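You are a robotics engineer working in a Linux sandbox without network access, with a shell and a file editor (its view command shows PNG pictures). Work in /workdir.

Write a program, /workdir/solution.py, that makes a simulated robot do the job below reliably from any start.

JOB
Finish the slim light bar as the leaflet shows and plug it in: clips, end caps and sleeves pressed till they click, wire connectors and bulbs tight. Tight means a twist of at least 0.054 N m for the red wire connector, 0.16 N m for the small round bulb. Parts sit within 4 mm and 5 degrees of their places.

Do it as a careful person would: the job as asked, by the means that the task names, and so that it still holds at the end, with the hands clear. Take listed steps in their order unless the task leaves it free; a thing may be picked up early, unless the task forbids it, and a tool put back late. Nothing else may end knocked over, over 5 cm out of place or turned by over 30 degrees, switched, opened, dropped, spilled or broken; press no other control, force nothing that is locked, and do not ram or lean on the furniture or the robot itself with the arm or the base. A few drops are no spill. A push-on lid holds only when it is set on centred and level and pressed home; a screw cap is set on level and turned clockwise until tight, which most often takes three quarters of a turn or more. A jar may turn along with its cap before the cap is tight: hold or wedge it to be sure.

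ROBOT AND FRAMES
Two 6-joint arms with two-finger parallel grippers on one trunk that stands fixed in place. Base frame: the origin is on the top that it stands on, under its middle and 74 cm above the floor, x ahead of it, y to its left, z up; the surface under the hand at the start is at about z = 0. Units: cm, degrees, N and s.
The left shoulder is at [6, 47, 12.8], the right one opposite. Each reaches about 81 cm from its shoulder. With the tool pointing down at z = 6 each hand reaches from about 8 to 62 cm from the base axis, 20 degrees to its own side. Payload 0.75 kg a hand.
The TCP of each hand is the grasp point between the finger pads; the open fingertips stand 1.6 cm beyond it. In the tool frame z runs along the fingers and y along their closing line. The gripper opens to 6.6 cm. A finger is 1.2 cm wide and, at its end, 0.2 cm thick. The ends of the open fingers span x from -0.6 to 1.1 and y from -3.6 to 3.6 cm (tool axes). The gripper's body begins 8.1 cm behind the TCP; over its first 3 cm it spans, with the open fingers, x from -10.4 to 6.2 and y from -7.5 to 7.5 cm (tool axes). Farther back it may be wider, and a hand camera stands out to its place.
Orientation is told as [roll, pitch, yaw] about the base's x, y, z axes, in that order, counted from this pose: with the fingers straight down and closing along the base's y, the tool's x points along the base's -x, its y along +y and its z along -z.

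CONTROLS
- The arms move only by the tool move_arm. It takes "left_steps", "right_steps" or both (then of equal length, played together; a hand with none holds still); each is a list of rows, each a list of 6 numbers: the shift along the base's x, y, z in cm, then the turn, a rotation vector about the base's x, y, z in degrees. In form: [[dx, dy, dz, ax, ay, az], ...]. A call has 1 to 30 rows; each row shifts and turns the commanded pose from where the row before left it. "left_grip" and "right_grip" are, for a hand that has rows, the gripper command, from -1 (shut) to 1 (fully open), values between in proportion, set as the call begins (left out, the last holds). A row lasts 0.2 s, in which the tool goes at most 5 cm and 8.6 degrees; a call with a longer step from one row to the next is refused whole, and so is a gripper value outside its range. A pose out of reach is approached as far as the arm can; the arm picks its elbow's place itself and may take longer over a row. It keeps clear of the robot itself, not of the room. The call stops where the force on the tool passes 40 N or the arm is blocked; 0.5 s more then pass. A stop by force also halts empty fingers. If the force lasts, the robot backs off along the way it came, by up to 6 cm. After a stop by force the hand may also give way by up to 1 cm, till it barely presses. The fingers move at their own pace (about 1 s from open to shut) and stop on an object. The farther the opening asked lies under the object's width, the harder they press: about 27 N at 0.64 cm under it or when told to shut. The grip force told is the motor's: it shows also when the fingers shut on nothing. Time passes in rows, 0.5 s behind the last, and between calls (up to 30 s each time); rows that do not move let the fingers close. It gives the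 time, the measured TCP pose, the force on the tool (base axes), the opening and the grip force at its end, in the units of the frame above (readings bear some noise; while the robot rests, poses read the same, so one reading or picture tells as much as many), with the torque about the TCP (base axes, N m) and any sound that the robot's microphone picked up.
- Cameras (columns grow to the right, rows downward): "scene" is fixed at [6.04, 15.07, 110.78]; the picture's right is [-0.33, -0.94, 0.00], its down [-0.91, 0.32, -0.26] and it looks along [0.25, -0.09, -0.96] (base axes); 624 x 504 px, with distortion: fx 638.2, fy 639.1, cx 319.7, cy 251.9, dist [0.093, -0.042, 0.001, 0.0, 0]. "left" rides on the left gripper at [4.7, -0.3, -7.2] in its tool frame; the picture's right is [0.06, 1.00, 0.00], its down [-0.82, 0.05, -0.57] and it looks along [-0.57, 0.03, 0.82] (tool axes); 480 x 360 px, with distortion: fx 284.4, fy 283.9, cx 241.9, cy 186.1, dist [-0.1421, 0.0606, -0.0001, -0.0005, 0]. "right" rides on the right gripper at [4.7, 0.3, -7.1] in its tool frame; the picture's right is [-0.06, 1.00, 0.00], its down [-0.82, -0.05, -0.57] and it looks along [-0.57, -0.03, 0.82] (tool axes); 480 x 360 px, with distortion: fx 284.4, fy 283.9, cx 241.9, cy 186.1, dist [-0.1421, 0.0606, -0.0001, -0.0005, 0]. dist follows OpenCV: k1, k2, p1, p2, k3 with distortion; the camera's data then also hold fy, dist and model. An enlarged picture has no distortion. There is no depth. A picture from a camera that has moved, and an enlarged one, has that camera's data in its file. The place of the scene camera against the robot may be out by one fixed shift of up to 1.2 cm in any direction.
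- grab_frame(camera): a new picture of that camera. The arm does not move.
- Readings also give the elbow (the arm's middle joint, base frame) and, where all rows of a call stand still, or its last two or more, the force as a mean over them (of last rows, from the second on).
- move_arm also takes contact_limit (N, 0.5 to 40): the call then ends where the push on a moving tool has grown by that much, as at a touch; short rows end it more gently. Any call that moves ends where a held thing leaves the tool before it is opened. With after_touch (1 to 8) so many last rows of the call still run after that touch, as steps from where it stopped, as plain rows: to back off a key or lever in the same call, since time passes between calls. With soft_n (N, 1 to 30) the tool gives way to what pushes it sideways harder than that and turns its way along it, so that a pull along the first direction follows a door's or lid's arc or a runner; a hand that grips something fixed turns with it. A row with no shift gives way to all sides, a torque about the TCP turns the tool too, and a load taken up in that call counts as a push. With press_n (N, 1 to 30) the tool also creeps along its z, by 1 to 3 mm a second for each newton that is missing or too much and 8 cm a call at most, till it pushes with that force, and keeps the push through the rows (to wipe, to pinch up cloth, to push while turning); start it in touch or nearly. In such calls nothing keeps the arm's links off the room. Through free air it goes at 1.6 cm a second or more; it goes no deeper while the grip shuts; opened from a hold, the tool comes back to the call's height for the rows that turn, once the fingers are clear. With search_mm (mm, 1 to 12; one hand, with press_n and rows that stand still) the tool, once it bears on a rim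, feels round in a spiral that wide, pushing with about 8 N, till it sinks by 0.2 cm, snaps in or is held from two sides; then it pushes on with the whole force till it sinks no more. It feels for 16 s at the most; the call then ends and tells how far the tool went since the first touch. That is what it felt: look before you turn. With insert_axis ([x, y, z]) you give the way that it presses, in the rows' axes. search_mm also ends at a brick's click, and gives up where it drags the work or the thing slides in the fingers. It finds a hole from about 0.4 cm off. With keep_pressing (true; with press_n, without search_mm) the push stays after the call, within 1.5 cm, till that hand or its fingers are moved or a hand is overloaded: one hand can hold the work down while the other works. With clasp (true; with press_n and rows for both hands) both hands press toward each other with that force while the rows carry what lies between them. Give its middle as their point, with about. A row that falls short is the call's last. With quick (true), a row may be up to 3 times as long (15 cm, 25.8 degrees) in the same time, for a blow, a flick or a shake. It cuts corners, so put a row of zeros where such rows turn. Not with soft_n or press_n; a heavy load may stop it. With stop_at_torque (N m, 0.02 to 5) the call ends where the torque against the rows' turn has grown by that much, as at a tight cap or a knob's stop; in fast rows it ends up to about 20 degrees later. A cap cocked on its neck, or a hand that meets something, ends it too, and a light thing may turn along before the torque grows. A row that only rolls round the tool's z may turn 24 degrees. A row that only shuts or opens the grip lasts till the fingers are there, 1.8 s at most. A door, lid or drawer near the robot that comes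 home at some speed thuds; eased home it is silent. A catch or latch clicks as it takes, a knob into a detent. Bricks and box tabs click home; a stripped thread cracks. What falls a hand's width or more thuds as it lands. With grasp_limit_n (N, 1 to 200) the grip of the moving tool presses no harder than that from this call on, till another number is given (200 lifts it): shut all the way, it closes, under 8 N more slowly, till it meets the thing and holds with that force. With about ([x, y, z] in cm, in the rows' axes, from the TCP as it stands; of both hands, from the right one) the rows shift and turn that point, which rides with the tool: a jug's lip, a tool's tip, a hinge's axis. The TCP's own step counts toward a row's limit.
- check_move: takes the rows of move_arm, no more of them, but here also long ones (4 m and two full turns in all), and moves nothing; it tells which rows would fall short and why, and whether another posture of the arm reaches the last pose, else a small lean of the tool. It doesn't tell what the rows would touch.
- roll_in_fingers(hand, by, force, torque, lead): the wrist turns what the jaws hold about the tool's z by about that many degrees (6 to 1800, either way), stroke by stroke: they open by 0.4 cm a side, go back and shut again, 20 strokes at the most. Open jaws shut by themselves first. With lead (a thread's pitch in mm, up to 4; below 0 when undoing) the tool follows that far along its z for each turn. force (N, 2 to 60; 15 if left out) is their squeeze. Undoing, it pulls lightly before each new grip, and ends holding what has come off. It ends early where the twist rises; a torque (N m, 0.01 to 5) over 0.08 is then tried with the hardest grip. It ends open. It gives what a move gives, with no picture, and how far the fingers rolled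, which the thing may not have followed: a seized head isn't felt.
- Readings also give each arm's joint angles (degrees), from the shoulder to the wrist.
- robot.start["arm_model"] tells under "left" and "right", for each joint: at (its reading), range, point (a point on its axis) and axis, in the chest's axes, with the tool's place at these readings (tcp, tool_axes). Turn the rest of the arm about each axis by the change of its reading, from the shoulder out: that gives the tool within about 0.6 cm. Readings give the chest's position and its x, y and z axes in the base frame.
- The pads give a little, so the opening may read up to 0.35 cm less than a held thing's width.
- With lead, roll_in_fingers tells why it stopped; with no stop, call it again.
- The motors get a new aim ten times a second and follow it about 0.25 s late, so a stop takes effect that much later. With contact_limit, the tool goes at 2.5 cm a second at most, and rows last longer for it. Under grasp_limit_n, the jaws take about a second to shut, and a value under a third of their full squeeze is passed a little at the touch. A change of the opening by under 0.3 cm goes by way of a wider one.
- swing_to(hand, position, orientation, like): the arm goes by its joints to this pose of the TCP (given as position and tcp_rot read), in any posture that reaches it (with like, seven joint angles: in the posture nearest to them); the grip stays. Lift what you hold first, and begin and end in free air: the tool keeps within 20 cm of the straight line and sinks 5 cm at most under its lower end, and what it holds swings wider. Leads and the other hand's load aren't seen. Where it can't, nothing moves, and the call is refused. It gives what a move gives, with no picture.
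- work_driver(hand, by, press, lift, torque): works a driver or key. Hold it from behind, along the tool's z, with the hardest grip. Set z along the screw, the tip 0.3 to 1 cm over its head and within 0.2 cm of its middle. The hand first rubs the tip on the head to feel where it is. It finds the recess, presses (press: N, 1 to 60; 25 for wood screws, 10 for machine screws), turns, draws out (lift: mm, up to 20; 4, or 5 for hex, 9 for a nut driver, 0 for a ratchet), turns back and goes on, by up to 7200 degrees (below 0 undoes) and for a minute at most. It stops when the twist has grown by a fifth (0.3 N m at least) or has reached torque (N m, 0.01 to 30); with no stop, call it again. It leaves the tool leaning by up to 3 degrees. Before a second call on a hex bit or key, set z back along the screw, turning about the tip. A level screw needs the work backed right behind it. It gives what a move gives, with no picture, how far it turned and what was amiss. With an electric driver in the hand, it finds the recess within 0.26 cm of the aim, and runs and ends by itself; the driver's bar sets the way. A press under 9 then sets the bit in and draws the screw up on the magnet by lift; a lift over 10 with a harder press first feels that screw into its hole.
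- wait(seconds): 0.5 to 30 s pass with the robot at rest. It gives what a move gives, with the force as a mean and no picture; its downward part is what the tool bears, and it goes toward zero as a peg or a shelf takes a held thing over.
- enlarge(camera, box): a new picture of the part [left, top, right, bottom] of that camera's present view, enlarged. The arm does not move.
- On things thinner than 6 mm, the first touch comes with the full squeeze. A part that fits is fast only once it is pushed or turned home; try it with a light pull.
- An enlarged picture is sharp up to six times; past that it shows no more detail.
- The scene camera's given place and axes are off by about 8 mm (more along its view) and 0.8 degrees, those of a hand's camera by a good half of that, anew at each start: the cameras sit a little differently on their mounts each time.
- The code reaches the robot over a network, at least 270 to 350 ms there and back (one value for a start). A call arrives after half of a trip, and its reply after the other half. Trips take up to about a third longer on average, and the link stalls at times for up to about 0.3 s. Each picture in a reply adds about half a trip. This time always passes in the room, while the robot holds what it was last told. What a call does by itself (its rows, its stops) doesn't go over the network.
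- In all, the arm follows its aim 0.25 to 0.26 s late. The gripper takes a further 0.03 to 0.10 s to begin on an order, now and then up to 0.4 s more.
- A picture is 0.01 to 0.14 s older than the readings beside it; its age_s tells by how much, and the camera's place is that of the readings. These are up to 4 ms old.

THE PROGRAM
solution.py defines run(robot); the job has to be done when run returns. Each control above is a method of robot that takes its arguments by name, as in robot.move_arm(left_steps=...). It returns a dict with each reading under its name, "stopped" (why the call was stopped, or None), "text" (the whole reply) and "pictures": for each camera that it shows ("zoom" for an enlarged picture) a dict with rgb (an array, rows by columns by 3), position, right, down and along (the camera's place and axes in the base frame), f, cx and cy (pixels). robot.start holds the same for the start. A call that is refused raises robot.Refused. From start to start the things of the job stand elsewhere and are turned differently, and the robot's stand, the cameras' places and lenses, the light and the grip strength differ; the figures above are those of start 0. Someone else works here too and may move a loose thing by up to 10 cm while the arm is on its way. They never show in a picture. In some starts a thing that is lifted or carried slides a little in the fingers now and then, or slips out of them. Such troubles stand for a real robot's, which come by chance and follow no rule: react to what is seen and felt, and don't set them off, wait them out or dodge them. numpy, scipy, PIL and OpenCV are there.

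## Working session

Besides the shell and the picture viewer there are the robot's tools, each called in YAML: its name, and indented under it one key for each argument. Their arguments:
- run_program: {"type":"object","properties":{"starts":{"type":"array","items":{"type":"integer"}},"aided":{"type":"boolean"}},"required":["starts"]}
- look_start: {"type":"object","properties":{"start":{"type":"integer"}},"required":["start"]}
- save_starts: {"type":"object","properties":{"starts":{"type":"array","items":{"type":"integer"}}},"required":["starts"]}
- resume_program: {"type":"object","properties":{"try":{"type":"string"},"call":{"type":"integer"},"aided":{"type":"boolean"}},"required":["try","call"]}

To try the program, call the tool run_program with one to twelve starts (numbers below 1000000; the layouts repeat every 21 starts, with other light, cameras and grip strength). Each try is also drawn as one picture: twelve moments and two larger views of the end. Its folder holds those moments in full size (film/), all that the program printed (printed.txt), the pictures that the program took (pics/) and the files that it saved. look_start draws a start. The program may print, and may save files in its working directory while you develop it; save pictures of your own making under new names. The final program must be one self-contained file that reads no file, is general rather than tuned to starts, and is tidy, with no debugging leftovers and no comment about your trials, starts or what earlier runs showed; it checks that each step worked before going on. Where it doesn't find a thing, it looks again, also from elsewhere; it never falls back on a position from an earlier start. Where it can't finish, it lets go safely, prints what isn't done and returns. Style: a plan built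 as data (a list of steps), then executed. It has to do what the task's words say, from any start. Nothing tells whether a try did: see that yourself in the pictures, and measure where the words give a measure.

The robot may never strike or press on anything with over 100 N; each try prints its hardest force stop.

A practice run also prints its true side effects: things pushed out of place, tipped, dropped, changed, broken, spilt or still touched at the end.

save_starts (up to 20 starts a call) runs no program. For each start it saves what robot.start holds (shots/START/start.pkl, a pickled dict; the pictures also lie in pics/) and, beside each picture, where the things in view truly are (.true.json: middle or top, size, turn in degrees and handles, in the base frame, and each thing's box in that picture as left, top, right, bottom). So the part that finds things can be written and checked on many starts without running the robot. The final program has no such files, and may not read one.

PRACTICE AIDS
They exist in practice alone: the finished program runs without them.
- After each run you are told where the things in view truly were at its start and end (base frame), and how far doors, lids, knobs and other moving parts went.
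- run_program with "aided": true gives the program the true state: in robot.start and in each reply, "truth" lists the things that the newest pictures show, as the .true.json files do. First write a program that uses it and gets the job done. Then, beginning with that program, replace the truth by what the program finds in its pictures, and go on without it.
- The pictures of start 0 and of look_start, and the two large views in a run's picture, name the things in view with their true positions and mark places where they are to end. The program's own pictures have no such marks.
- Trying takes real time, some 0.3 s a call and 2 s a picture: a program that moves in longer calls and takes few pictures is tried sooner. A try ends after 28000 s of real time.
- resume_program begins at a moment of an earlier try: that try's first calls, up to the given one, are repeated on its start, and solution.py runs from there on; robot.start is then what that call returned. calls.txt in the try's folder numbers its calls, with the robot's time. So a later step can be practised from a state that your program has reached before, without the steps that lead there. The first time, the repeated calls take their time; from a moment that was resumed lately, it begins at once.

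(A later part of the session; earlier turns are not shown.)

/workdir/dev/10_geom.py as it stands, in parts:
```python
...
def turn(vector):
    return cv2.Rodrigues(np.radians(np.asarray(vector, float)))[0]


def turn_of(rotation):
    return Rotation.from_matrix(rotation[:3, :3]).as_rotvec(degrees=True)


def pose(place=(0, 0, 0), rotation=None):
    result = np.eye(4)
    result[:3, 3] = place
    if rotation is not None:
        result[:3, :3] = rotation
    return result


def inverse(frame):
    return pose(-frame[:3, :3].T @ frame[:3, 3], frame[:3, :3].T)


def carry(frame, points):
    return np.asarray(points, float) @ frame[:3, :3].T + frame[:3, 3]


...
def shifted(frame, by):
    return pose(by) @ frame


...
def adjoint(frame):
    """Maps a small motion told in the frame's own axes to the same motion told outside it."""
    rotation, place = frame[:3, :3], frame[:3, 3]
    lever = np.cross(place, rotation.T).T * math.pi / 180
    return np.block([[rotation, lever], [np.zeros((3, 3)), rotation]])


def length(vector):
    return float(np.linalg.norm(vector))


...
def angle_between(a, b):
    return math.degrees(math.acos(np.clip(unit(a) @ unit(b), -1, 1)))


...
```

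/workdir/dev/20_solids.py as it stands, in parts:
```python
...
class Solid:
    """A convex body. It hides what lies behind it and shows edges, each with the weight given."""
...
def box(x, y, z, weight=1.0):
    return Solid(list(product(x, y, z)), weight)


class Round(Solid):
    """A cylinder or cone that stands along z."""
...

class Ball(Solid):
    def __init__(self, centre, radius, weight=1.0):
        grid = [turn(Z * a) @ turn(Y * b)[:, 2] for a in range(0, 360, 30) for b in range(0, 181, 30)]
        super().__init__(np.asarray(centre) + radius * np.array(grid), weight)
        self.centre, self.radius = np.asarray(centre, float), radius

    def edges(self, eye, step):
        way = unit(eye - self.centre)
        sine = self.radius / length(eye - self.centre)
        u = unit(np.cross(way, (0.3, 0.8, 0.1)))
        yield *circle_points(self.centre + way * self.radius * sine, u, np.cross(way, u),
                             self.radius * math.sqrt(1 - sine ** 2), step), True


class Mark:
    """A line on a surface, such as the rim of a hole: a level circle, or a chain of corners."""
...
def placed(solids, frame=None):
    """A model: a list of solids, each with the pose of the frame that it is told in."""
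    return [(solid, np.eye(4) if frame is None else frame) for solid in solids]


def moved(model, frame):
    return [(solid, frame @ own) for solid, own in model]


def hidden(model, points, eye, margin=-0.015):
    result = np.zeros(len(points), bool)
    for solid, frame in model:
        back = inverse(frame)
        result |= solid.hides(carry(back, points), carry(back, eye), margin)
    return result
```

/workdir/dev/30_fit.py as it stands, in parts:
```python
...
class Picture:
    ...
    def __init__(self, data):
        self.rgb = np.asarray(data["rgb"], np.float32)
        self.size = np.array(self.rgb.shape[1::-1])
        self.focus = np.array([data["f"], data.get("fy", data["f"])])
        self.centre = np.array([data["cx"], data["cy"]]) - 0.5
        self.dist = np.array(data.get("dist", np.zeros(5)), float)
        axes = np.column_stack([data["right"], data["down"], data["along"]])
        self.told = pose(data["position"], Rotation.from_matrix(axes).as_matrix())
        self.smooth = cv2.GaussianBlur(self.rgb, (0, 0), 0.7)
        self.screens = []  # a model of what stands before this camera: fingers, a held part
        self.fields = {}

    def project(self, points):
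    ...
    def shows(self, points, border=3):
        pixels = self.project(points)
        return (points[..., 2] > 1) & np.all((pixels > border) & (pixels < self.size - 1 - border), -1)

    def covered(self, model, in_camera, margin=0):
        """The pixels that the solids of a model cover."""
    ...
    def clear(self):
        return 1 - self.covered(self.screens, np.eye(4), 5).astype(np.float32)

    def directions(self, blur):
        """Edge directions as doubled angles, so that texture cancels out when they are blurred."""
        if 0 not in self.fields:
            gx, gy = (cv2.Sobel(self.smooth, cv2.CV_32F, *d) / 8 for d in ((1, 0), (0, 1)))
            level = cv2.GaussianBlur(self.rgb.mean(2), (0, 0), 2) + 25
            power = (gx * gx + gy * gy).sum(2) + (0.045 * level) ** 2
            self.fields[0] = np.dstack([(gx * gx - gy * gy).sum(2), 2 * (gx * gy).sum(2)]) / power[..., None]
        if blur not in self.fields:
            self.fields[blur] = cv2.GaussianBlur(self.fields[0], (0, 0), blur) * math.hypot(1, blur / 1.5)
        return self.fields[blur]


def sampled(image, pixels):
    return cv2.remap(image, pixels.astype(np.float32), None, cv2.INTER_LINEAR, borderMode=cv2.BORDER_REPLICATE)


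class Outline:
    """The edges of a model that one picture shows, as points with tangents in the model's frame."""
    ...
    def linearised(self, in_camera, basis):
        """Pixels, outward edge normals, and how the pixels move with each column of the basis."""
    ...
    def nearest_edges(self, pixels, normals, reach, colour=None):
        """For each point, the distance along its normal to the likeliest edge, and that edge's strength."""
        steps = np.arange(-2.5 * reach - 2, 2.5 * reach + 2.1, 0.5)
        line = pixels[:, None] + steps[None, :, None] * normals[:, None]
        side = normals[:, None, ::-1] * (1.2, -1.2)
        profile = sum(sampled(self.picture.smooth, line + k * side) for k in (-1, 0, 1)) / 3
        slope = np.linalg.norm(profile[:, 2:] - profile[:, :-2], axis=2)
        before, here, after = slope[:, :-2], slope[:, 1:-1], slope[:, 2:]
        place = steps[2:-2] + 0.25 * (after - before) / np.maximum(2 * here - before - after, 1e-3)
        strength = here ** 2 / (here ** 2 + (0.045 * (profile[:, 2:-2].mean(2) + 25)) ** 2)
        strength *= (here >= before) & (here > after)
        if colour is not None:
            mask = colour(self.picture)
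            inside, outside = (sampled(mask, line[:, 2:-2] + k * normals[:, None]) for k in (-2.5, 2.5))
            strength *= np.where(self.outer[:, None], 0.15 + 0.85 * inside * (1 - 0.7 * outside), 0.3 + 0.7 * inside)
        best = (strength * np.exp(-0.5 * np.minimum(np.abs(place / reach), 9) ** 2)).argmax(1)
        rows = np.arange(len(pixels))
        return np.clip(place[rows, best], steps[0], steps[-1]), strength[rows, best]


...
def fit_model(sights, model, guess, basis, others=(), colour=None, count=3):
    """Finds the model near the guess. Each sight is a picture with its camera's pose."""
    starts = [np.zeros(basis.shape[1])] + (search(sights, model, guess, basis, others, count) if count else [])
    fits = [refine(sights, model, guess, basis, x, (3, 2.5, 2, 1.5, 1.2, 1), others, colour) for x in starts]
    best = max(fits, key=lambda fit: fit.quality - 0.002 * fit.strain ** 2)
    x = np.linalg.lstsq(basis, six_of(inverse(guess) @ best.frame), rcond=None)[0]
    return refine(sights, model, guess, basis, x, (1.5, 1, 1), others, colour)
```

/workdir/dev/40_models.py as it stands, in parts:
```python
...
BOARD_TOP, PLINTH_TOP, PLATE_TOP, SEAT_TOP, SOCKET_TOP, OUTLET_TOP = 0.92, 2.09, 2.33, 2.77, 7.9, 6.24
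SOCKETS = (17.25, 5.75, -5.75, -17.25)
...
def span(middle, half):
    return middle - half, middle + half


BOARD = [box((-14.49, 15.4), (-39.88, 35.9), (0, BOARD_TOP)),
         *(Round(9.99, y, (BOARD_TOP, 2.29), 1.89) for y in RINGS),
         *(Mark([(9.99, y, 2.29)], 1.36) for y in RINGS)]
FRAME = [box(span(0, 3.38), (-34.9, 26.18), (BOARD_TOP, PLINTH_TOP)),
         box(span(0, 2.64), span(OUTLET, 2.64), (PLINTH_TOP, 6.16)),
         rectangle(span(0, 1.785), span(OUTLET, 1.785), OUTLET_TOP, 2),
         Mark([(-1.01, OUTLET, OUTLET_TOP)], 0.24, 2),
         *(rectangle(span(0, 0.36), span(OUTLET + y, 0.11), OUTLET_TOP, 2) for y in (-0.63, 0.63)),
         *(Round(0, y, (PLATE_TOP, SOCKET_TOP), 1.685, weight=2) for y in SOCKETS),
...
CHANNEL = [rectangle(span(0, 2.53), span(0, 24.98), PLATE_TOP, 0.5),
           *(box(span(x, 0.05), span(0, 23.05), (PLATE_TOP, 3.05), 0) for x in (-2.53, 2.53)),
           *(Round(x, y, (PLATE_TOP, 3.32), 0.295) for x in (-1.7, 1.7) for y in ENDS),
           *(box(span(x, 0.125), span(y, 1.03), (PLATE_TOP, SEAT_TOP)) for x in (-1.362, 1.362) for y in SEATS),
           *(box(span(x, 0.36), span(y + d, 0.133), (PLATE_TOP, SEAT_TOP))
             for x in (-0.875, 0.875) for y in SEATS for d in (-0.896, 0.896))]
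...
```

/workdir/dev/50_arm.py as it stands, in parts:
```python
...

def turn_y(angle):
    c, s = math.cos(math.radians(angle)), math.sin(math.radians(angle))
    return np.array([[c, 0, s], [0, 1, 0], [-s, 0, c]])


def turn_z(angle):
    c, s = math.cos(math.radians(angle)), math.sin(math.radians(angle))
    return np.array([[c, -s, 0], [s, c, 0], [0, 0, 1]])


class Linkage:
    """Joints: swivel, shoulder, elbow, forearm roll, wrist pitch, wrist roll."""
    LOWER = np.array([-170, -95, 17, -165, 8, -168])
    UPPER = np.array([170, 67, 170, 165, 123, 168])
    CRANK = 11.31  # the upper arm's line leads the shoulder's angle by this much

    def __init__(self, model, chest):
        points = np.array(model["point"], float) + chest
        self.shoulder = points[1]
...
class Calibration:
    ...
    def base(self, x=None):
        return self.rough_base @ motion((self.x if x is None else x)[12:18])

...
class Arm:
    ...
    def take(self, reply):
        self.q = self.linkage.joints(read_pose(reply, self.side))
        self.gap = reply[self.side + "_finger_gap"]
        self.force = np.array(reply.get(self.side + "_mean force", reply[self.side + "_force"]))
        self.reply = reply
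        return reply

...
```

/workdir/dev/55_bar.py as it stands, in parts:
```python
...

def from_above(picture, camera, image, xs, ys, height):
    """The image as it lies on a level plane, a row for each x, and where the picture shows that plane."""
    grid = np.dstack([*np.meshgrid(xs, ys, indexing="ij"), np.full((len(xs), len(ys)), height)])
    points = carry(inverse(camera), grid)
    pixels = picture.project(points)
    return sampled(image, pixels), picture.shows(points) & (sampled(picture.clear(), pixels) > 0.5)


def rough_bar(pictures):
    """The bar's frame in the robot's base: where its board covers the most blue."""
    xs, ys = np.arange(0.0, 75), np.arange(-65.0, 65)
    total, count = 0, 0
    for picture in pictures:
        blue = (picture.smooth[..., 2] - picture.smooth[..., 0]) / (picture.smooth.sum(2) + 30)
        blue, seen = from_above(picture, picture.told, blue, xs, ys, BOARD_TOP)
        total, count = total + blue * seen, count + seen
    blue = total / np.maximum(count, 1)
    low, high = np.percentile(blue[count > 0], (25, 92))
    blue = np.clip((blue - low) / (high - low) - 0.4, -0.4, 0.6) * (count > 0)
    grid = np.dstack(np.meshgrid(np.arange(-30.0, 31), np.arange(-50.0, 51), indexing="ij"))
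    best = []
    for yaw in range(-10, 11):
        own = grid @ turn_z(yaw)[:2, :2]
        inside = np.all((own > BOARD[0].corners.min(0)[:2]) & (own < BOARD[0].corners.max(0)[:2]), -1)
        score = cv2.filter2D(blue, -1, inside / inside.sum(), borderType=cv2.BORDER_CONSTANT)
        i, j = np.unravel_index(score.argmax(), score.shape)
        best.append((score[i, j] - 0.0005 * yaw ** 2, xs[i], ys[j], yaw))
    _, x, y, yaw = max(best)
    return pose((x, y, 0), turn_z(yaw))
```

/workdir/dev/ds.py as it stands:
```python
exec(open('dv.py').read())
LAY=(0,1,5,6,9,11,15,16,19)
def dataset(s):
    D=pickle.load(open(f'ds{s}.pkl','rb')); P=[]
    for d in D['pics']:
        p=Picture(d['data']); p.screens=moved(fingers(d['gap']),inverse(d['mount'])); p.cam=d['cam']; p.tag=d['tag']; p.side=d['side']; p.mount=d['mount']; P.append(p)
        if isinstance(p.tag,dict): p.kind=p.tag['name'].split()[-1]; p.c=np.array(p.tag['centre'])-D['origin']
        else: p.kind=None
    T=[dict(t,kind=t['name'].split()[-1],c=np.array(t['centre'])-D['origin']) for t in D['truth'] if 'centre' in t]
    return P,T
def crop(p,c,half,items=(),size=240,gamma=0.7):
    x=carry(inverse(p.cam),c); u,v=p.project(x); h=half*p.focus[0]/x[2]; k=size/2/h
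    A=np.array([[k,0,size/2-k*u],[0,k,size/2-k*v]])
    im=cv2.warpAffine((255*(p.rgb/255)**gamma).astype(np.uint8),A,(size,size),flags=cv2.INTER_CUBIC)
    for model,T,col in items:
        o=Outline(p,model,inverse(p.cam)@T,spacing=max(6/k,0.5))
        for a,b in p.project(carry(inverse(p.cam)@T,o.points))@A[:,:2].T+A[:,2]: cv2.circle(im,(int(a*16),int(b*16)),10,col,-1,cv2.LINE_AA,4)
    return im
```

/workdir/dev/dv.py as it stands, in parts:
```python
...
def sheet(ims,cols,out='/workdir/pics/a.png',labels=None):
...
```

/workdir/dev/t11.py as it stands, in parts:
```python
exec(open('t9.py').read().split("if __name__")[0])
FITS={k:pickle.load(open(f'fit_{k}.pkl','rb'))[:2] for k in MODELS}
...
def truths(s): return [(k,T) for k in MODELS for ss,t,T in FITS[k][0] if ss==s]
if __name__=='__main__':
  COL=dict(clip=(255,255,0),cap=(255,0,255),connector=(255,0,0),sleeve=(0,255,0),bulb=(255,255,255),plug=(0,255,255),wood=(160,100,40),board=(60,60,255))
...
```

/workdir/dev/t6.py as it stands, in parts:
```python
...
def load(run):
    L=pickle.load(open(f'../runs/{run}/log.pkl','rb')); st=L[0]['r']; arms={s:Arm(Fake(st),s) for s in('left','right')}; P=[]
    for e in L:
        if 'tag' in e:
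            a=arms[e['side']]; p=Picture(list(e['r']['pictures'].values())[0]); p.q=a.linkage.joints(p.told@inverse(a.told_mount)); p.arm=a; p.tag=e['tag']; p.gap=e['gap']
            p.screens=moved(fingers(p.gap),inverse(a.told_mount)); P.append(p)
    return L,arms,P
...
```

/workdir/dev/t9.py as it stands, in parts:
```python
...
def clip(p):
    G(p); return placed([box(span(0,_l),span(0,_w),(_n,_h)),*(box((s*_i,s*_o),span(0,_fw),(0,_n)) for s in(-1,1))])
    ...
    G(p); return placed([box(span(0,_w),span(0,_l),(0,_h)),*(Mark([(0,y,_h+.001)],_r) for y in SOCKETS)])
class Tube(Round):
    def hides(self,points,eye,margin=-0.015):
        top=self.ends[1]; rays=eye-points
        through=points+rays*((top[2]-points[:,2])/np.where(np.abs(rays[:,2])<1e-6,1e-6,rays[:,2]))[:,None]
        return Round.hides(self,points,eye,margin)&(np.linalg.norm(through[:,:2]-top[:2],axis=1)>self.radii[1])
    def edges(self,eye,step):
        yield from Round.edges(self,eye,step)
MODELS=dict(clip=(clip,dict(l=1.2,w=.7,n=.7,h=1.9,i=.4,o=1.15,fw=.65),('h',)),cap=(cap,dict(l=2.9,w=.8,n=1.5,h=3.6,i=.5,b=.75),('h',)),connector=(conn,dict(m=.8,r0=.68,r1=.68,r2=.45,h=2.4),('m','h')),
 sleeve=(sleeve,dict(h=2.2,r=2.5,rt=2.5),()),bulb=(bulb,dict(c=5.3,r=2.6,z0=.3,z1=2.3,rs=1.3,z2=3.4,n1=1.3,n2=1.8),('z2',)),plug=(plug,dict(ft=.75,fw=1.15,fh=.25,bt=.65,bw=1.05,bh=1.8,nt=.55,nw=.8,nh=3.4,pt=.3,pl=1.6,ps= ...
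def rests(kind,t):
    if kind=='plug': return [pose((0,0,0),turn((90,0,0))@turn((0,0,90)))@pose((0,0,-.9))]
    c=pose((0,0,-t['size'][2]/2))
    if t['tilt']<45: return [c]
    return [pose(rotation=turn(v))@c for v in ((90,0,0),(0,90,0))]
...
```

```bash
cd /workdir/dev; python3 - <<'E'
s=open('20_solids.py').read()
s=s.replace('''class Ball(Solid):''','''class Tube(Round):
    """A thin ring: one can look into it from either end."""

    def hides(self, points, eye, margin=-0.015):
        rays, end = eye - points, self.ends[int(eye[2] > self.centre[2])]
        through = points + rays * ((end[2] - points[:, 2]) / np.where(rays[:, 2] == 0, 1e-9, rays[:, 2]))[:, None]
        return super().hides(points, eye, margin) & (np.linalg.norm(through - end, axis=1) > self.radii[0] - 0.1)


class Ball(Solid):''')
open('20_solids.py','w').write(s)
s=open('30_fit.py').read()
s=s.replace('''        self.fields = {}
''','''        self.camera = self.told  # its pose in the frame that it is used in
        self.tints = None  # the chroma of the table's wood and of the board, as this camera sees them
        self.fields = {}
''')
s=s.replace('''    def directions(self, blur):''','''    def chroma(self):
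        level = np.log(self.smooth + 4)
        return level[..., [0, 2]] - level[..., [1]]

    def colour(self, name):
        """How surely each pixel is red, yellow or grey, judged against the wood and the board."""
        if name not in self.fields:
            wood, board = self.tints
            red, blue = np.moveaxis((self.chroma() - wood) * 0.4 / length(board - wood), -1, 0)
            yellow = np.minimum(-0.72 * red - 0.69 * blue - 0.05, 0.2 - red) / 0.04
            measure = {"red": np.minimum(red - 0.2, blue + 0.4 * red + 0.05) / 0.08,
                       "yellow": yellow,
                       "brass": np.maximum(yellow, (self.smooth[..., 1] - 244) / 6),
                       "grey": (0.085 - np.hypot(red + 0.135, blue - 0.205)) / 0.04}[name]
            self.fields[name] = np.clip(measure + 0.5, 0, 1).astype(np.float32)
        return self.fields[name]

    def directions(self, blur):''')
s=s.replace("mask = colour(self.picture)","mask = self.picture.colour(colour)")
open('30_fit.py','w').write(s)
E
cat > 45_kinds.py <<'E'


@dataclass(eq=False)
class Kind:
    """A kind of part. Its frame lies in the middle of its foot, with z up when it is fitted."""
    name: str
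    count: int
    solids: list
    colour: str
    turns: int  # how many of its turns about z look alike; 0 if it is round
    rests: list  # the turns in which it may lie on the table, the usual one first
    grips: list  # (heading of the tool's x, height of the pads' middle, width between the pads)

    def __post_init__(self):
        self.model = placed(self.solids)
        self.points = np.vstack([solid.skin for solid in self.solids])
        self.middle = (self.points.min(0) + self.points.max(0)) / 2
        self.radius = np.linalg.norm(self.points - self.middle, axis=1).max()

    def resting(self, x, y, ground, yaw=0, rest=0):
        rotation = turn_z(yaw) @ turn(self.rests[rest])
        lowest = ((self.points - self.middle) @ rotation[2]).min()
        return pose((x, y, ground - lowest), rotation) @ pose(-self.middle)


UPRIGHT, FLAT, ON_END, HEAD_DOWN = (0, 0, 0), (90, 0, 0), (0, 90, 0), (180, 0, 0)
CLIP = Kind("clip", 2, [box(span(0, 1.19), span(0, 0.69), (0.63, 1.9)),
                        *(box((0.41 * side, 1.16 * side), span(0, 0.66), (0, 0.63)) for side in (-1, 1))],
            "yellow", 2, [UPRIGHT, FLAT, ON_END], [(90, 1.35, 2.4), (0, 1.35, 1.4)])
CONNECTOR = Kind("connector", 2, [Round(0, 0, (0, 0.8), 0.67, 0.66, rims=(True, False)),
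                                  Round(0, 0, (0.8, 2.4), 0.66, 0.425, rims=(False, True))],
                 "red", 0, [UPRIGHT, (95, 0, 0)], [(0, 1.1, 1.3)])
CAP = Kind("end cap", 2, [box(span(0, 2.89), span(0, 0.79), (1.5, 3.6)), box(span(0, 0.5), span(0, 0.79), (0.73, 1.5)),
                          *(box((0.5 * side, 2.89 * side), span(0, 0.79), (0, 1.5)) for side in (-1, 1))],
           "grey", 2, [UPRIGHT, FLAT], [(90, 2.2, 5.8), (0, 2.2, 1.6)])
COVER = Kind("cover", 1, [box(span(0, 2.9), span(0, 23.19), (0, 3.6)), *(Mark([(0, y, 3.601)], 1.88, 2) for y in SOCKETS)],
             "brass", 2, [UPRIGHT], [(90, 2.6, 5.8)])
SLEEVE = Kind("sleeve", 4, [Tube(0, 0, (0, 2.19), 2.475)], "yellow", 0, [UPRIGHT], [(0, 1.2, 4.95)])
BULB = Kind("bulb", 4, [Ball((0, 0, 5.31), 2.58), Round(0, 0, (0.24, 2.14), 1.255, rims=(True, False)),
                        Round(0, 0, (2.14, 3.4), 1.21, 1.74), Round(0, 0, (0, 0.24), 0.5, weight=0)],
            "grey", 0, [UPRIGHT, (78, 0, 0)], [(0, 5.0, 5.16)])
PLUG = Kind("plug", 1, [box(span(0, 0.75), span(0, 1.21), (1.6, 1.78)), box(span(0, 0.64), span(0, 1.12), (1.78, 3.38)),
                        box(span(0, 0.54), span(0, 0.8), (3.38, 4.92)),
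                        *(box(span(0, 0.29), span(y, 0.07), (0, 1.6)) for y in (-0.637, 0.637))],
            "grey", 2, [ON_END], [(0, 2.65, 2.24)])
KINDS = (COVER, BULB, SLEEVE, PLUG, CAP, CLIP, CONNECTOR)  # the big ones hide the small ones, so they are sought first

# The leaflet leans back from its lower edge, on a stand.
LEAFLET = placed([Solid([(x + d, y, z) for d in (0, 0.1) for y in (-21, 21) for x, z in ((0, 0.1), (14.7, 25.8))])])
LEAFLET_ROOM = [box((x, 26), span(0, 21.2), (0, min(1.76 * (x + 1.5), 26)), 0) for x in np.arange(0, 15, 1.5)]
E
python3 - <<'E'
import re
s=open('/workdir/dev/50_arm.py').read()
i=s.index('def turn_y'); j=s.index('class Linkage'); t=s[i:j]
open('/workdir/dev/50_arm.py','w').write(s[:i]+s[j:])
g=open('/workdir/dev/10_geom.py').read().replace('def turn_of(',t+'def turn_of(')
open('/workdir/dev/10_geom.py','w').write(g)
E
cat > 60_table.py <<'E'


# ---------------------------------------------------------------- what stands on the table

@dataclass(eq=False)
class Part:
    kind: Kind
    frame: np.ndarray
    state: str = "loose"  # or "held", or "fitted"

    @property
    def middle(self):
        return carry(self.frame, self.kind.middle)

    @property
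    def model(self):
        return moved(self.kind.model, self.frame)


class Relief:
    """The height of things on the table, and the same widened by some margins."""
    CELL, CORNER, SHAPE = 0.2, np.array([-60, -80]), (600, 800)

    def __init__(self, model):
        self.maps = {0: np.zeros(self.SHAPE, np.float32)}
        bodies = [carry(frame, solid.corners) for solid, frame in model if isinstance(solid, Solid)]
        for corners in sorted(bodies, key=lambda corners: corners[:, 2].max()):
            cells = ((corners[:, 1::-1] - self.CORNER[::-1]) / self.CELL).round().astype(np.int32)
            cv2.fillConvexPoly(self.maps[0], cv2.convexHull(cells), float(corners[:, 2].max()))

    def height(self, points, margin=0):
        if margin not in self.maps:
            size = 2 * round(margin / self.CELL) + 1
            self.maps[margin] = cv2.dilate(self.maps[0], cv2.getStructuringElement(cv2.MORPH_ELLIPSE, (size, size)))
        cells = np.clip(((points[..., :2] - self.CORNER) / self.CELL).round().astype(int), 0, np.subtract(self.SHAPE, 1))
        return self.maps[margin][cells[..., 0], cells[..., 1]]

    def headroom(self, points, margin=0):
        return float((points[..., 2] - self.height(points, margin)).min())


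class Table:
    """All that is known to stand on the table, in the bar's frame."""

    def __init__(self, base, shoulders):
        self.base = base  # the robot's base
        feet = [Round(x, y, z, radius, weight=0) for x, y, _ in shoulders for z, radius in (((0, 2.5), 11.5), ((0, 16), 8.5))]
        self.robot = placed(feet + [Round(0, 0, (0, 8), 6, weight=0), Round(0, 0, (0, 90), 3, weight=0)], base)
        self.leaflet = []
        self.parts = []
        self.floors = Relief(placed([BOARD[0], FRAME[0]]))

    def of(self, kind, state):
        return [part for part in self.parts if part.kind is kind and part.state == state]

    def things(self, without=()):
        """A model of everything but the bar and its board."""
        parts = [part for part in self.parts if part.state != "held" and part not in without]
        return self.robot + self.leaflet + [item for part in parts for item in part.model]

    def model(self, without=()):
        return placed(BOARD + FRAME + CHANNEL) + self.things(without)

    def find_leaflet(self, pictures):
        sights = [(picture, picture.camera) for picture in pictures]
        fits = [fit_model(sights, LEAFLET, pose((19, y, 0)), np.diag([1.2, 2.5, 0.01, 0.01, 0.3, 2]), count=1)
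                for y in range(-16, 17, 8)]
        self.leaflet = placed(LEAFLET_ROOM, max(fits, key=lambda fit: fit.quality).frame)

    def likely_spots(self, kind, pictures, others, count):
        """Where the pictures agree on a patch of the part's colour and size, as (x, y, yaw)."""
        cell = 0.4 if kind.radius < 2 else 0.8
        xs, ys = np.arange(-4, 76, cell) + self.base[0, 3], np.arange(-60, 60, cell) + self.base[1, 3]
        grid = np.dstack(np.meshgrid(xs, ys, indexing="ij"))
        level = {BULB: 5.3, COVER: 3.0, PLUG: 1.0}.get(kind, kind.middle[2])
        total, weight = 0, 1e-4
        for picture in pictures:
            free = picture.clear() * ~picture.covered(others, inverse(picture.camera), 1)
            found, seen = from_above(picture, np.dstack([picture.colour(kind.colour), free]), grid,
                                     self.floors.height(grid) + level)
            near = seen * found[..., 1] / ((grid - picture.camera[:2, 3]) ** 2).sum(2).clip(15 ** 2) ** 0.5 * 15
            total, weight = total + near * found[..., 0], weight + near
        share = (total / (weight + 0.25)).astype(np.float32)
        half = np.array({COVER: (2.9, 23.2), BULB: (2.2, 2.2), SLEEVE: (2.4, 2.4), CAP: (1.7, 1.7)}.get(kind, (0.8, 0.8)))
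        reach = np.arange(-round((half.max() + 3) / cell), round((half.max() + 3) / cell) + 1) * cell
        yaws = np.arange(-90, 90, 3) if kind is COVER else [0]
        scores = []
        for yaw in yaws:
            outside = (np.abs(np.dstack(np.meshgrid(reach, reach, indexing="ij")) @ turn_z(yaw)[:2, :2]) - half).max(2)
            inner, rim = outside <= 0, (outside > 1) & (outside < 3)
            scores.append(cv2.filter2D(share, -1, inner / inner.sum() - rim / rim.sum(), borderType=cv2.BORDER_CONSTANT))
        score, yaw = np.max(scores, 0), np.take(yaws, np.argmax(scores, 0))
        spots = []
        while len(spots) < count and score.max() > 0.04:
            best = np.unravel_index(score.argmax(), score.shape)
            spots.append((*grid[best], yaw[best]))
            score[np.linalg.norm(grid - grid[best], axis=2) < half.min() + 1.6] = 0
        return spots

    def leeway(self, kind, frame, shift, spin):
        """A basis for how a part may lie off this resting pose: more if it lies across an edge."""
        points = carry(frame, kind.points)
        step = np.ptp(self.floors.height(points[points[:, 2] < points[:, 2].min() + 1], 0.4) - 0.0) > 0
        step |= np.ptp(self.floors.height(points[points[:, 2] < points[:, 2].min() + 1])) > 0
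        lying = kind.turns == 0 and frame[2, 2] < 0.7
        tilt = 9 if step else 5 if lying else 0.6
        tilts = (min(tilt, 1.5), tilt) if kind is COVER else (tilt, tilt)
        spread = np.diag([shift, shift, 0.3 if step else 0.07, *tilts, spin if kind.turns or lying else 0.01])
        return adjoint(inverse(frame) @ pose(carry(frame, kind.middle))) @ spread

    def fit_at(self, kind, pictures, others, spot, rests):
        """The best fit of a part near this spot, over its ways to lie, and how far it is to be believed."""
        x, y, spot_yaw = spot
        place = np.array([x, y, float(self.floors.height(np.array([x, y])))])
        pictures = sorted((p for p in pictures if p.sees(place + kind.middle * Z, others) or kind is COVER),
                          key=lambda p: length(p.camera[:3, 3] - place))[:6 if kind is COVER else 3]
        sights = [(picture, picture.camera) for picture in pictures]
        others = [(solid, frame) for solid, frame in others
                  if length(carry(frame, solid.centre) - place) < (solid.radius or 0) + kind.radius + 12]
        guesses = []
        for rest in rests:
            upright = turn(kind.rests[rest])[2, 2] ** 2 > 0.9
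            yaws = [spot_yaw] if kind is COVER else [0] if upright and not kind.turns else range(0, 180 if upright else 360, 20)
            for yaw in yaws:
                guesses.append((rest, *slide(sights, kind, kind.resting(*place, yaw, rest), others)))
        fits = []
        for rest in rests:
            for _, _, guess in sorted((g for g in guesses if g[0] == rest), key=lambda g: -g[1])[:2]:
                fit = fit_model(sights, kind.model, guess, self.leeway(kind, guess, 0.4, 2 if kind is COVER else 8),
                                others, count=1)
                fits.append((belief(kind, fit, pictures, others) - 0.02 * (rest > 0), fit))
        return max(fits, key=lambda item: item[0])

    def find(self, kind, pictures, wanted):
        """Adds up to so many parts of this kind that the pictures show and that are not known yet."""
        others = self.model()[1:]
        spots = self.likely_spots(kind, pictures, others, wanted + (kind is not COVER) + 1)
        fits = [self.fit_at(kind, pictures, others, spot, range(len(kind.rests))) for spot in spots]
        found = []
        for trust, fit in sorted(fits, key=lambda item: -item[0]):
            part = Part(kind, fit.frame)
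            part.trust = trust
            if all(length(part.middle - other.middle) > min(kind.radius, 3) for other in found):
                found.append(part)
        self.last = found
        self.parts += [part for part in found[:wanted] if part.trust > 0.3]


def slide(sights, kind, guess, others):
    """Slides a part over the table to where its outline best meets the edges: the score and that pose."""
    steps = np.linspace(-1, 1, 9) * np.clip(0.6 * kind.radius, 0.8, 2)
    shifts = np.array(list(product(steps, steps)))
    score = np.zeros(len(shifts))
    for picture, camera in sights:
        in_camera = inverse(camera) @ guess
        outline = Outline(picture, kind.model, in_camera, spacing=3)
        if len(outline.points):
            pixels, normals, rates = outline.linearised(in_camera, np.r_[guess[:2, :3].T, np.zeros((3, 2))])
            blur = int(np.clip(0.7 * np.abs(rates).max() * (steps[1] - steps[0]), 1, 5))
            found = sampled(picture.directions(blur), pixels + np.einsum("nik,hk->hni", rates, shifts))
            doubled = np.c_[normals[:, 0] ** 2 - normals[:, 1] ** 2, 2 * normals.prod(1)]
            score += np.einsum("hnk,nk,n->h", found, doubled, outline.weights) / (outline.weights.sum() + 10)
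    return score.max(), shifted(guess, (*shifts[score.argmax()], 0))


def belief(kind, fit, pictures, others):
    """The share of a fit's edges that were found, lessened where the colour inside is not the part's."""
    inside = np.concatenate([np.zeros(0)] + [picture.colour(kind.colour)[
        picture.covered(kind.model, inverse(picture.camera) @ fit.frame) & (picture.clear() > 0)
        & ~picture.covered(others, inverse(picture.camera))] for picture in pictures])
    share = inside.sum() / (len(inside) + 5) / (0.3 if kind is SLEEVE else 0.6)
    return fit.quality * min(share, 1) ** 0.5 * fit.support / (fit.support + 3) - 0.003 * fit.strain ** 2
E
python3 - <<'E'
s=open('/workdir/dev/55_bar.py').read()
i=s.index('def from_above'); j=s.index('def rough_bar')
s=s[:i]+'''def from_above(picture, image, grid, height):
    """The image as it lies on a surface over this grid of (x, y), and where the picture shows that surface."""
    points = carry(inverse(picture.camera), np.dstack([grid, np.broadcast_to(height, grid.shape[:2])]))
    pixels = picture.project(points)
    return sampled(image, pixels), picture.shows(points) & (sampled(picture.clear(), pixels) > 0.5)


def surface_tints(pictures):
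    """The chroma of the wood and of the board in the pictures of one camera."""
    grid = np.dstack(np.meshgrid(np.arange(-28.0, 17), np.arange(-44.0, 45), indexing="ij"))
    on_board = np.all((grid > BOARD[0].corners.min(0)[:2]) & (grid < BOARD[0].corners.max(0)[:2]), -1)
    views = [from_above(picture, picture.chroma(), grid, BOARD_TOP * on_board) for picture in pictures]
    return [np.median(np.vstack([chroma[seen & where] for chroma, seen in views]), 0)
            for where in (~on_board, on_board & (grid[..., 0] > 4))]


'''+s[j:]
s=s.replace("from_above(picture, picture.told, blue, xs, ys, BOARD_TOP)",'from_above(picture, blue, np.dstack(np.meshgrid(xs, ys, indexing="ij")), BOARD_TOP)')
open('/workdir/dev/55_bar.py','w').write(s)
s=open('/workdir/dev/30_fit.py').read()
s=s.replace('''        return 1 - self.covered(self.screens, np.eye(4), 5).astype(np.float32)
''','''        """1 where nothing stands right before the camera."""
        if self.fields.get("screens") is not self.screens:
            self.fields.update(screens=self.screens, clear=1 - np.float32(self.covered(self.screens, np.eye(4), 5)))
        return self.fields["clear"]

    def sees(self, point, others=()):
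        own = carry(inverse(self.camera), [point])
        return bool(self.shows(own, 8)[0] and not hidden(self.screens, own, np.zeros(3), 0.1)[0]
                    and not hidden(others, np.array([point]), self.camera[:3, 3])[0])
''')
open('/workdir/dev/30_fit.py','w').write(s)
E
cat > t12.py <<'E'
exec(open('t11.py').read().split("if __name__")[0].replace("exec(open('t9.py').read().split(\"","X_=(open('t9.py').read().split(\"")+'if __name__")[0])') if 0 else None
exec(open('ds.py').read())
NAME={'cap':'end cap'}
def world(s):
    P,T=dataset(s); o=pickle.load(open(f'ds{s}.pkl','rb'))['origin']
    for p in P: p.camera=p.cam
    S=[p for p in P if p.tag=='survey']
    for side in('left','right'):
        t=surface_tints([p for p in S if p.side==side])
        for p in P:
            if p.side==side: p.tints=t
    return P,S,T,Table(pose(-o),[(6,47,12.8),(6,-47,12.8)])
if __name__=='__main__':
  for s in map(int,sys.argv[1:]):
    P,S,T,W=world(s); t0=time.time(); W.find_leaflet(S); out=[f'{s}: leaf {time.time()-t0:.1f}s']
    for k in KINDS:
        t0=time.time(); W.find(k,S,k.count); tt=[t for t in T if NAME.get(t['kind'],t['kind'])==k.name]; o=[]
        for p in W.last:
            t=min(tt,key=lambda t:length(t['c']-p.middle)); d=length(t['c']-p.middle); tl=angle_between(p.frame[:3,2],Z)
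            o.append('%.2f'%p.trust+('' if d<0.25 and abs(tl-t['tilt'])<5 else '(d%.1f T%.0f/%d)'%(d,tl,t['tilt']) if d<2 else '(X %.0f,%.0f)'%tuple(p.middle[:2])))
        out.append(f'{k.name[-4:]} '+' '.join(o)+' [%.0fs]'%(time.time()-t0))
    print(' | '.join(out),flush=True)
E
sed -i 1d t12.py; (python3 t12.py 0 1 5 6 9 & python3 t12.py 11 15 16 19; wait)
```

```text
11: leaf 2.9s | over 0.91 0.44(X -17,3) [1s] | bulb 0.82 0.80 0.80 0.52 0.14(X -37,-16) 0.12(X -36,-1) [3s] | eeve 0.33(X 1,-59) 0.31(X -8,-50) 0.24(X -16,29) 0.13(X -15,-58) [1s] | plug 0.74 0.47(X 3,31) 0.34(X 22,-33) [2s] |  cap 0.73 0.73 0.19(X -14,-37) [4s] | clip 0.81 0.65(d0.4 T5/25) 0.53(X -13,-51) 0.34(X -4,-51) [6s] | ctor 0.82 0.81 [2s]
0: leaf 2.8s | over 0.88 0.41(X -13,-2) [1s] | bulb 0.77 0.70 0.68 0.56 0.19(X 7,59) 0.12(X -5,59) [4s] | eeve 0.83 0.79 0.53(X -8,-51) 0.34(X 2,-57) 0.31(X -13,-56) 0.25(X -5,-52) [1s] | plug 0.77 0.12(X -3,58) 0.09(X 1,57) [2s] |  cap 0.69 0.67 0.15(X -3,58) 0.07(X -23,57) [5s] | clip 0.79 0.71 0.42(X -3,-51) 0.35(X 9,-12) [6s] | ctor 0.80 0.78 [1s]
15: leaf 2.6s | over 0.93 0.47(X -9,-11) [1s] | bulb 0.85 0.81 0.71 0.70 0.13(X -37,-11) 0.09(X -36,4) [3s] | eeve 0.79 0.40(X -1,-54) 0.34(X -9,-51) 0.28(X 1,-59) 0.25(X -14,32) 0.15(X -15,-59) [1s] | plug 0.68 0.35(X 10,-39) [2s] |  cap 0.66 0.56 0.54(X -11,19) [4s] | clip 0.70 0.57 0.41(X -2,-39) 0.33(X 7,-3) [5s] | ctor 0.76 0.74 [1s]
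1: leaf 3.1s | over 0.93 0.44(X -9,3) [1s] | bulb 0.76 0.73 0.64 0.63 0.32(X 11,-42) 0.20(X 38,64) [4s] | eeve 0.69 0.39(X -3,-53) 0.32(X -12,-54) 0.27(X -15,36) 0.16(X -3,33) [1s] | plug 0.61 0.40(X 10,-44) 0.38(X 8,40) [2s] |  cap 0.73 0.64(d0.3 T90/90) 0.46(X 35,60) 0.37(X 39,63) [4s] | clip 0.71 0.65 0.43(X -10,-49) 0.35(X -6,-51) [6s] | ctor 0.82 0.77 [2s]
16: leaf 2.4s | over 0.93 0.45(X -10,-4) [1s] | bulb 0.80 0.70 0.66 0.44(X 11,42) 0.14(X -11,59) 0.13(X 2,58) [3s] | eeve 0.74(d0.5 T13/15) 0.73 0.40(X -9,-51) 0.29(X -1,-54) 0.29(X -17,29) 0.26(X -14,-54) [1s] | plug 0.71 0.36(X 12,37) 0.31(X 4,37) [2s] |  cap 0.42(X 36,60) 0.27(X 2,58) 0.26(X -5,58) 0.23(X -14,58) [3s] | clip 0.73 0.70 0.39(X -12,-52) 0.31(X 10,-12) [5s] | ctor 0.77 0.75 [1s]
5: leaf 2.7s | over 0.85 0.37(X -16,4) [1s] | bulb 0.75 0.73(d0.3 T0/0) 0.68 0.58 0.27(X 16,-37) 0.19(X 13,59) [3s] | eeve 0.66 0.37(X -10,-51) 0.29(X 1,-57) 0.25(X -6,-53) 0.22(X -12,-53) 0.19(X -13,-55) [1s] | plug 0.70 0.39(X 1,34) 0.29(X 20,-35) [2s] |  cap 0.65(d1.0 T19/12) 0.41(X 34,59) 0.27(X -6,58) 0.17(X 10,58) [3s] | clip 0.79 0.70 0.39(X -6,-49) 0.31(X 12,-12) [5s] | ctor 0.82 0.74 [1s]
19: leaf 3.1s | over 0.91 0.45(X -10,-4) [1s] | bulb 0.70 0.68 0.68 0.66 0.18(X 6,58) 0.17(X -37,-5) [5s] | eeve 0.63(d0.3 T0/0) 0.42(X -1,-54) 0.42(X -9,-51) 0.41(X 2,-57) 0.31(X -13,-54) 0.25(X -16,30) [1s] | plug 0.71 0.26(X 12,-42) 0.23(X -8,44) [3s] |  cap 0.28(X 6,58) 0.27(X 10,58) 0.26(X 1,58) 0.08(X -20,57) [3s] | clip 0.75 0.70(d0.3 T0/90) 0.47(X -3,-52) 0.35(X 10,-3) [7s] | ctor 0.81 0.78 [1s]
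6: leaf 2.6s | over 0.91 0.43(X -10,-8) [1s] | bulb 0.76 0.74 0.66 0.62 0.33(X -5,37) 0.20(X 10,59) [5s] | eeve 0.69 0.40(X -9,-51) 0.32(X -13,-54) 0.26(X 0,-57) 0.25(X -3,-57) 0.03(X -13,-58) [1s] | plug 0.67 0.36(X 12,-41) 0.33(X -4,41) [2s] |  cap 0.59(d1.6 T13/90) 0.49(X 36,60) 0.29(X 6,58) 0.20(X -17,58) [4s] | clip 0.85 0.78 0.43(X -4,-50) 0.16(X -18,-57) [5s] | ctor 0.75 0.74 [1s]
9: leaf 2.1s | over 0.89 0.46(X -10,4) [1s] | bulb 0.83 0.80 0.78 0.71 0.34(X 8,38) 0.19(X -4,58) [3s] | eeve 0.29(X -0,-53) 0.29(X -10,-51) 0.26(X -5,-52) 0.23(X -21,35) 0.20(X -13,-57) [1s] | plug 0.65 0.48(X 9,38) 0.38(X 10,-43) [2s] |  cap 0.82 0.56(d0.3 T104/105) 0.30(X -3,58) 0.29(X 9,58) [3s] | clip 0.80 0.75 0.40(X -10,-49) 0.33(X 10,-3) [7s] | ctor 0.83 0.80 [1s]
```

```bash
cd /workdir/dev; python3 - <<'E'
exec(open('t12.py').read().split("if __name__")[0])
ims=[]
for s in (9,16,19):
    P,S,T,W=world(s); W.find_leaflet(S)
    xs,ys=np.arange(40,-40,-0.3),np.arange(62,-62,-0.3); grid=np.dstack(np.meshgrid(xs,ys,indexing='ij')); others=W.model()[1:]
    for what,level in(('rgb',1.1),('yellow',1.5),('grey',1.8),('grey',5.3)):
        tot=0;w=1e-4
        for p in S:
            free=p.clear()*~p.covered(others,inverse(p.camera),1)
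            f,seen=from_above(p,np.dstack([p.rgb/255 if what=='rgb' else np.dstack([p.colour(what)]*3),free]),grid,W.floors.height(grid)+level)
            n=(seen*f[...,3]*15/np.sqrt(((grid-p.camera[:2,3])**2).sum(2).clip(225)))[...,None]; tot=tot+n*f[...,:3]; w=w+n
        ims.append((255*tot/(w+(0 if what=='rgb' else 0.25))).clip(0,255))
sheet(ims,4)
E
```

```text
(no output)
```

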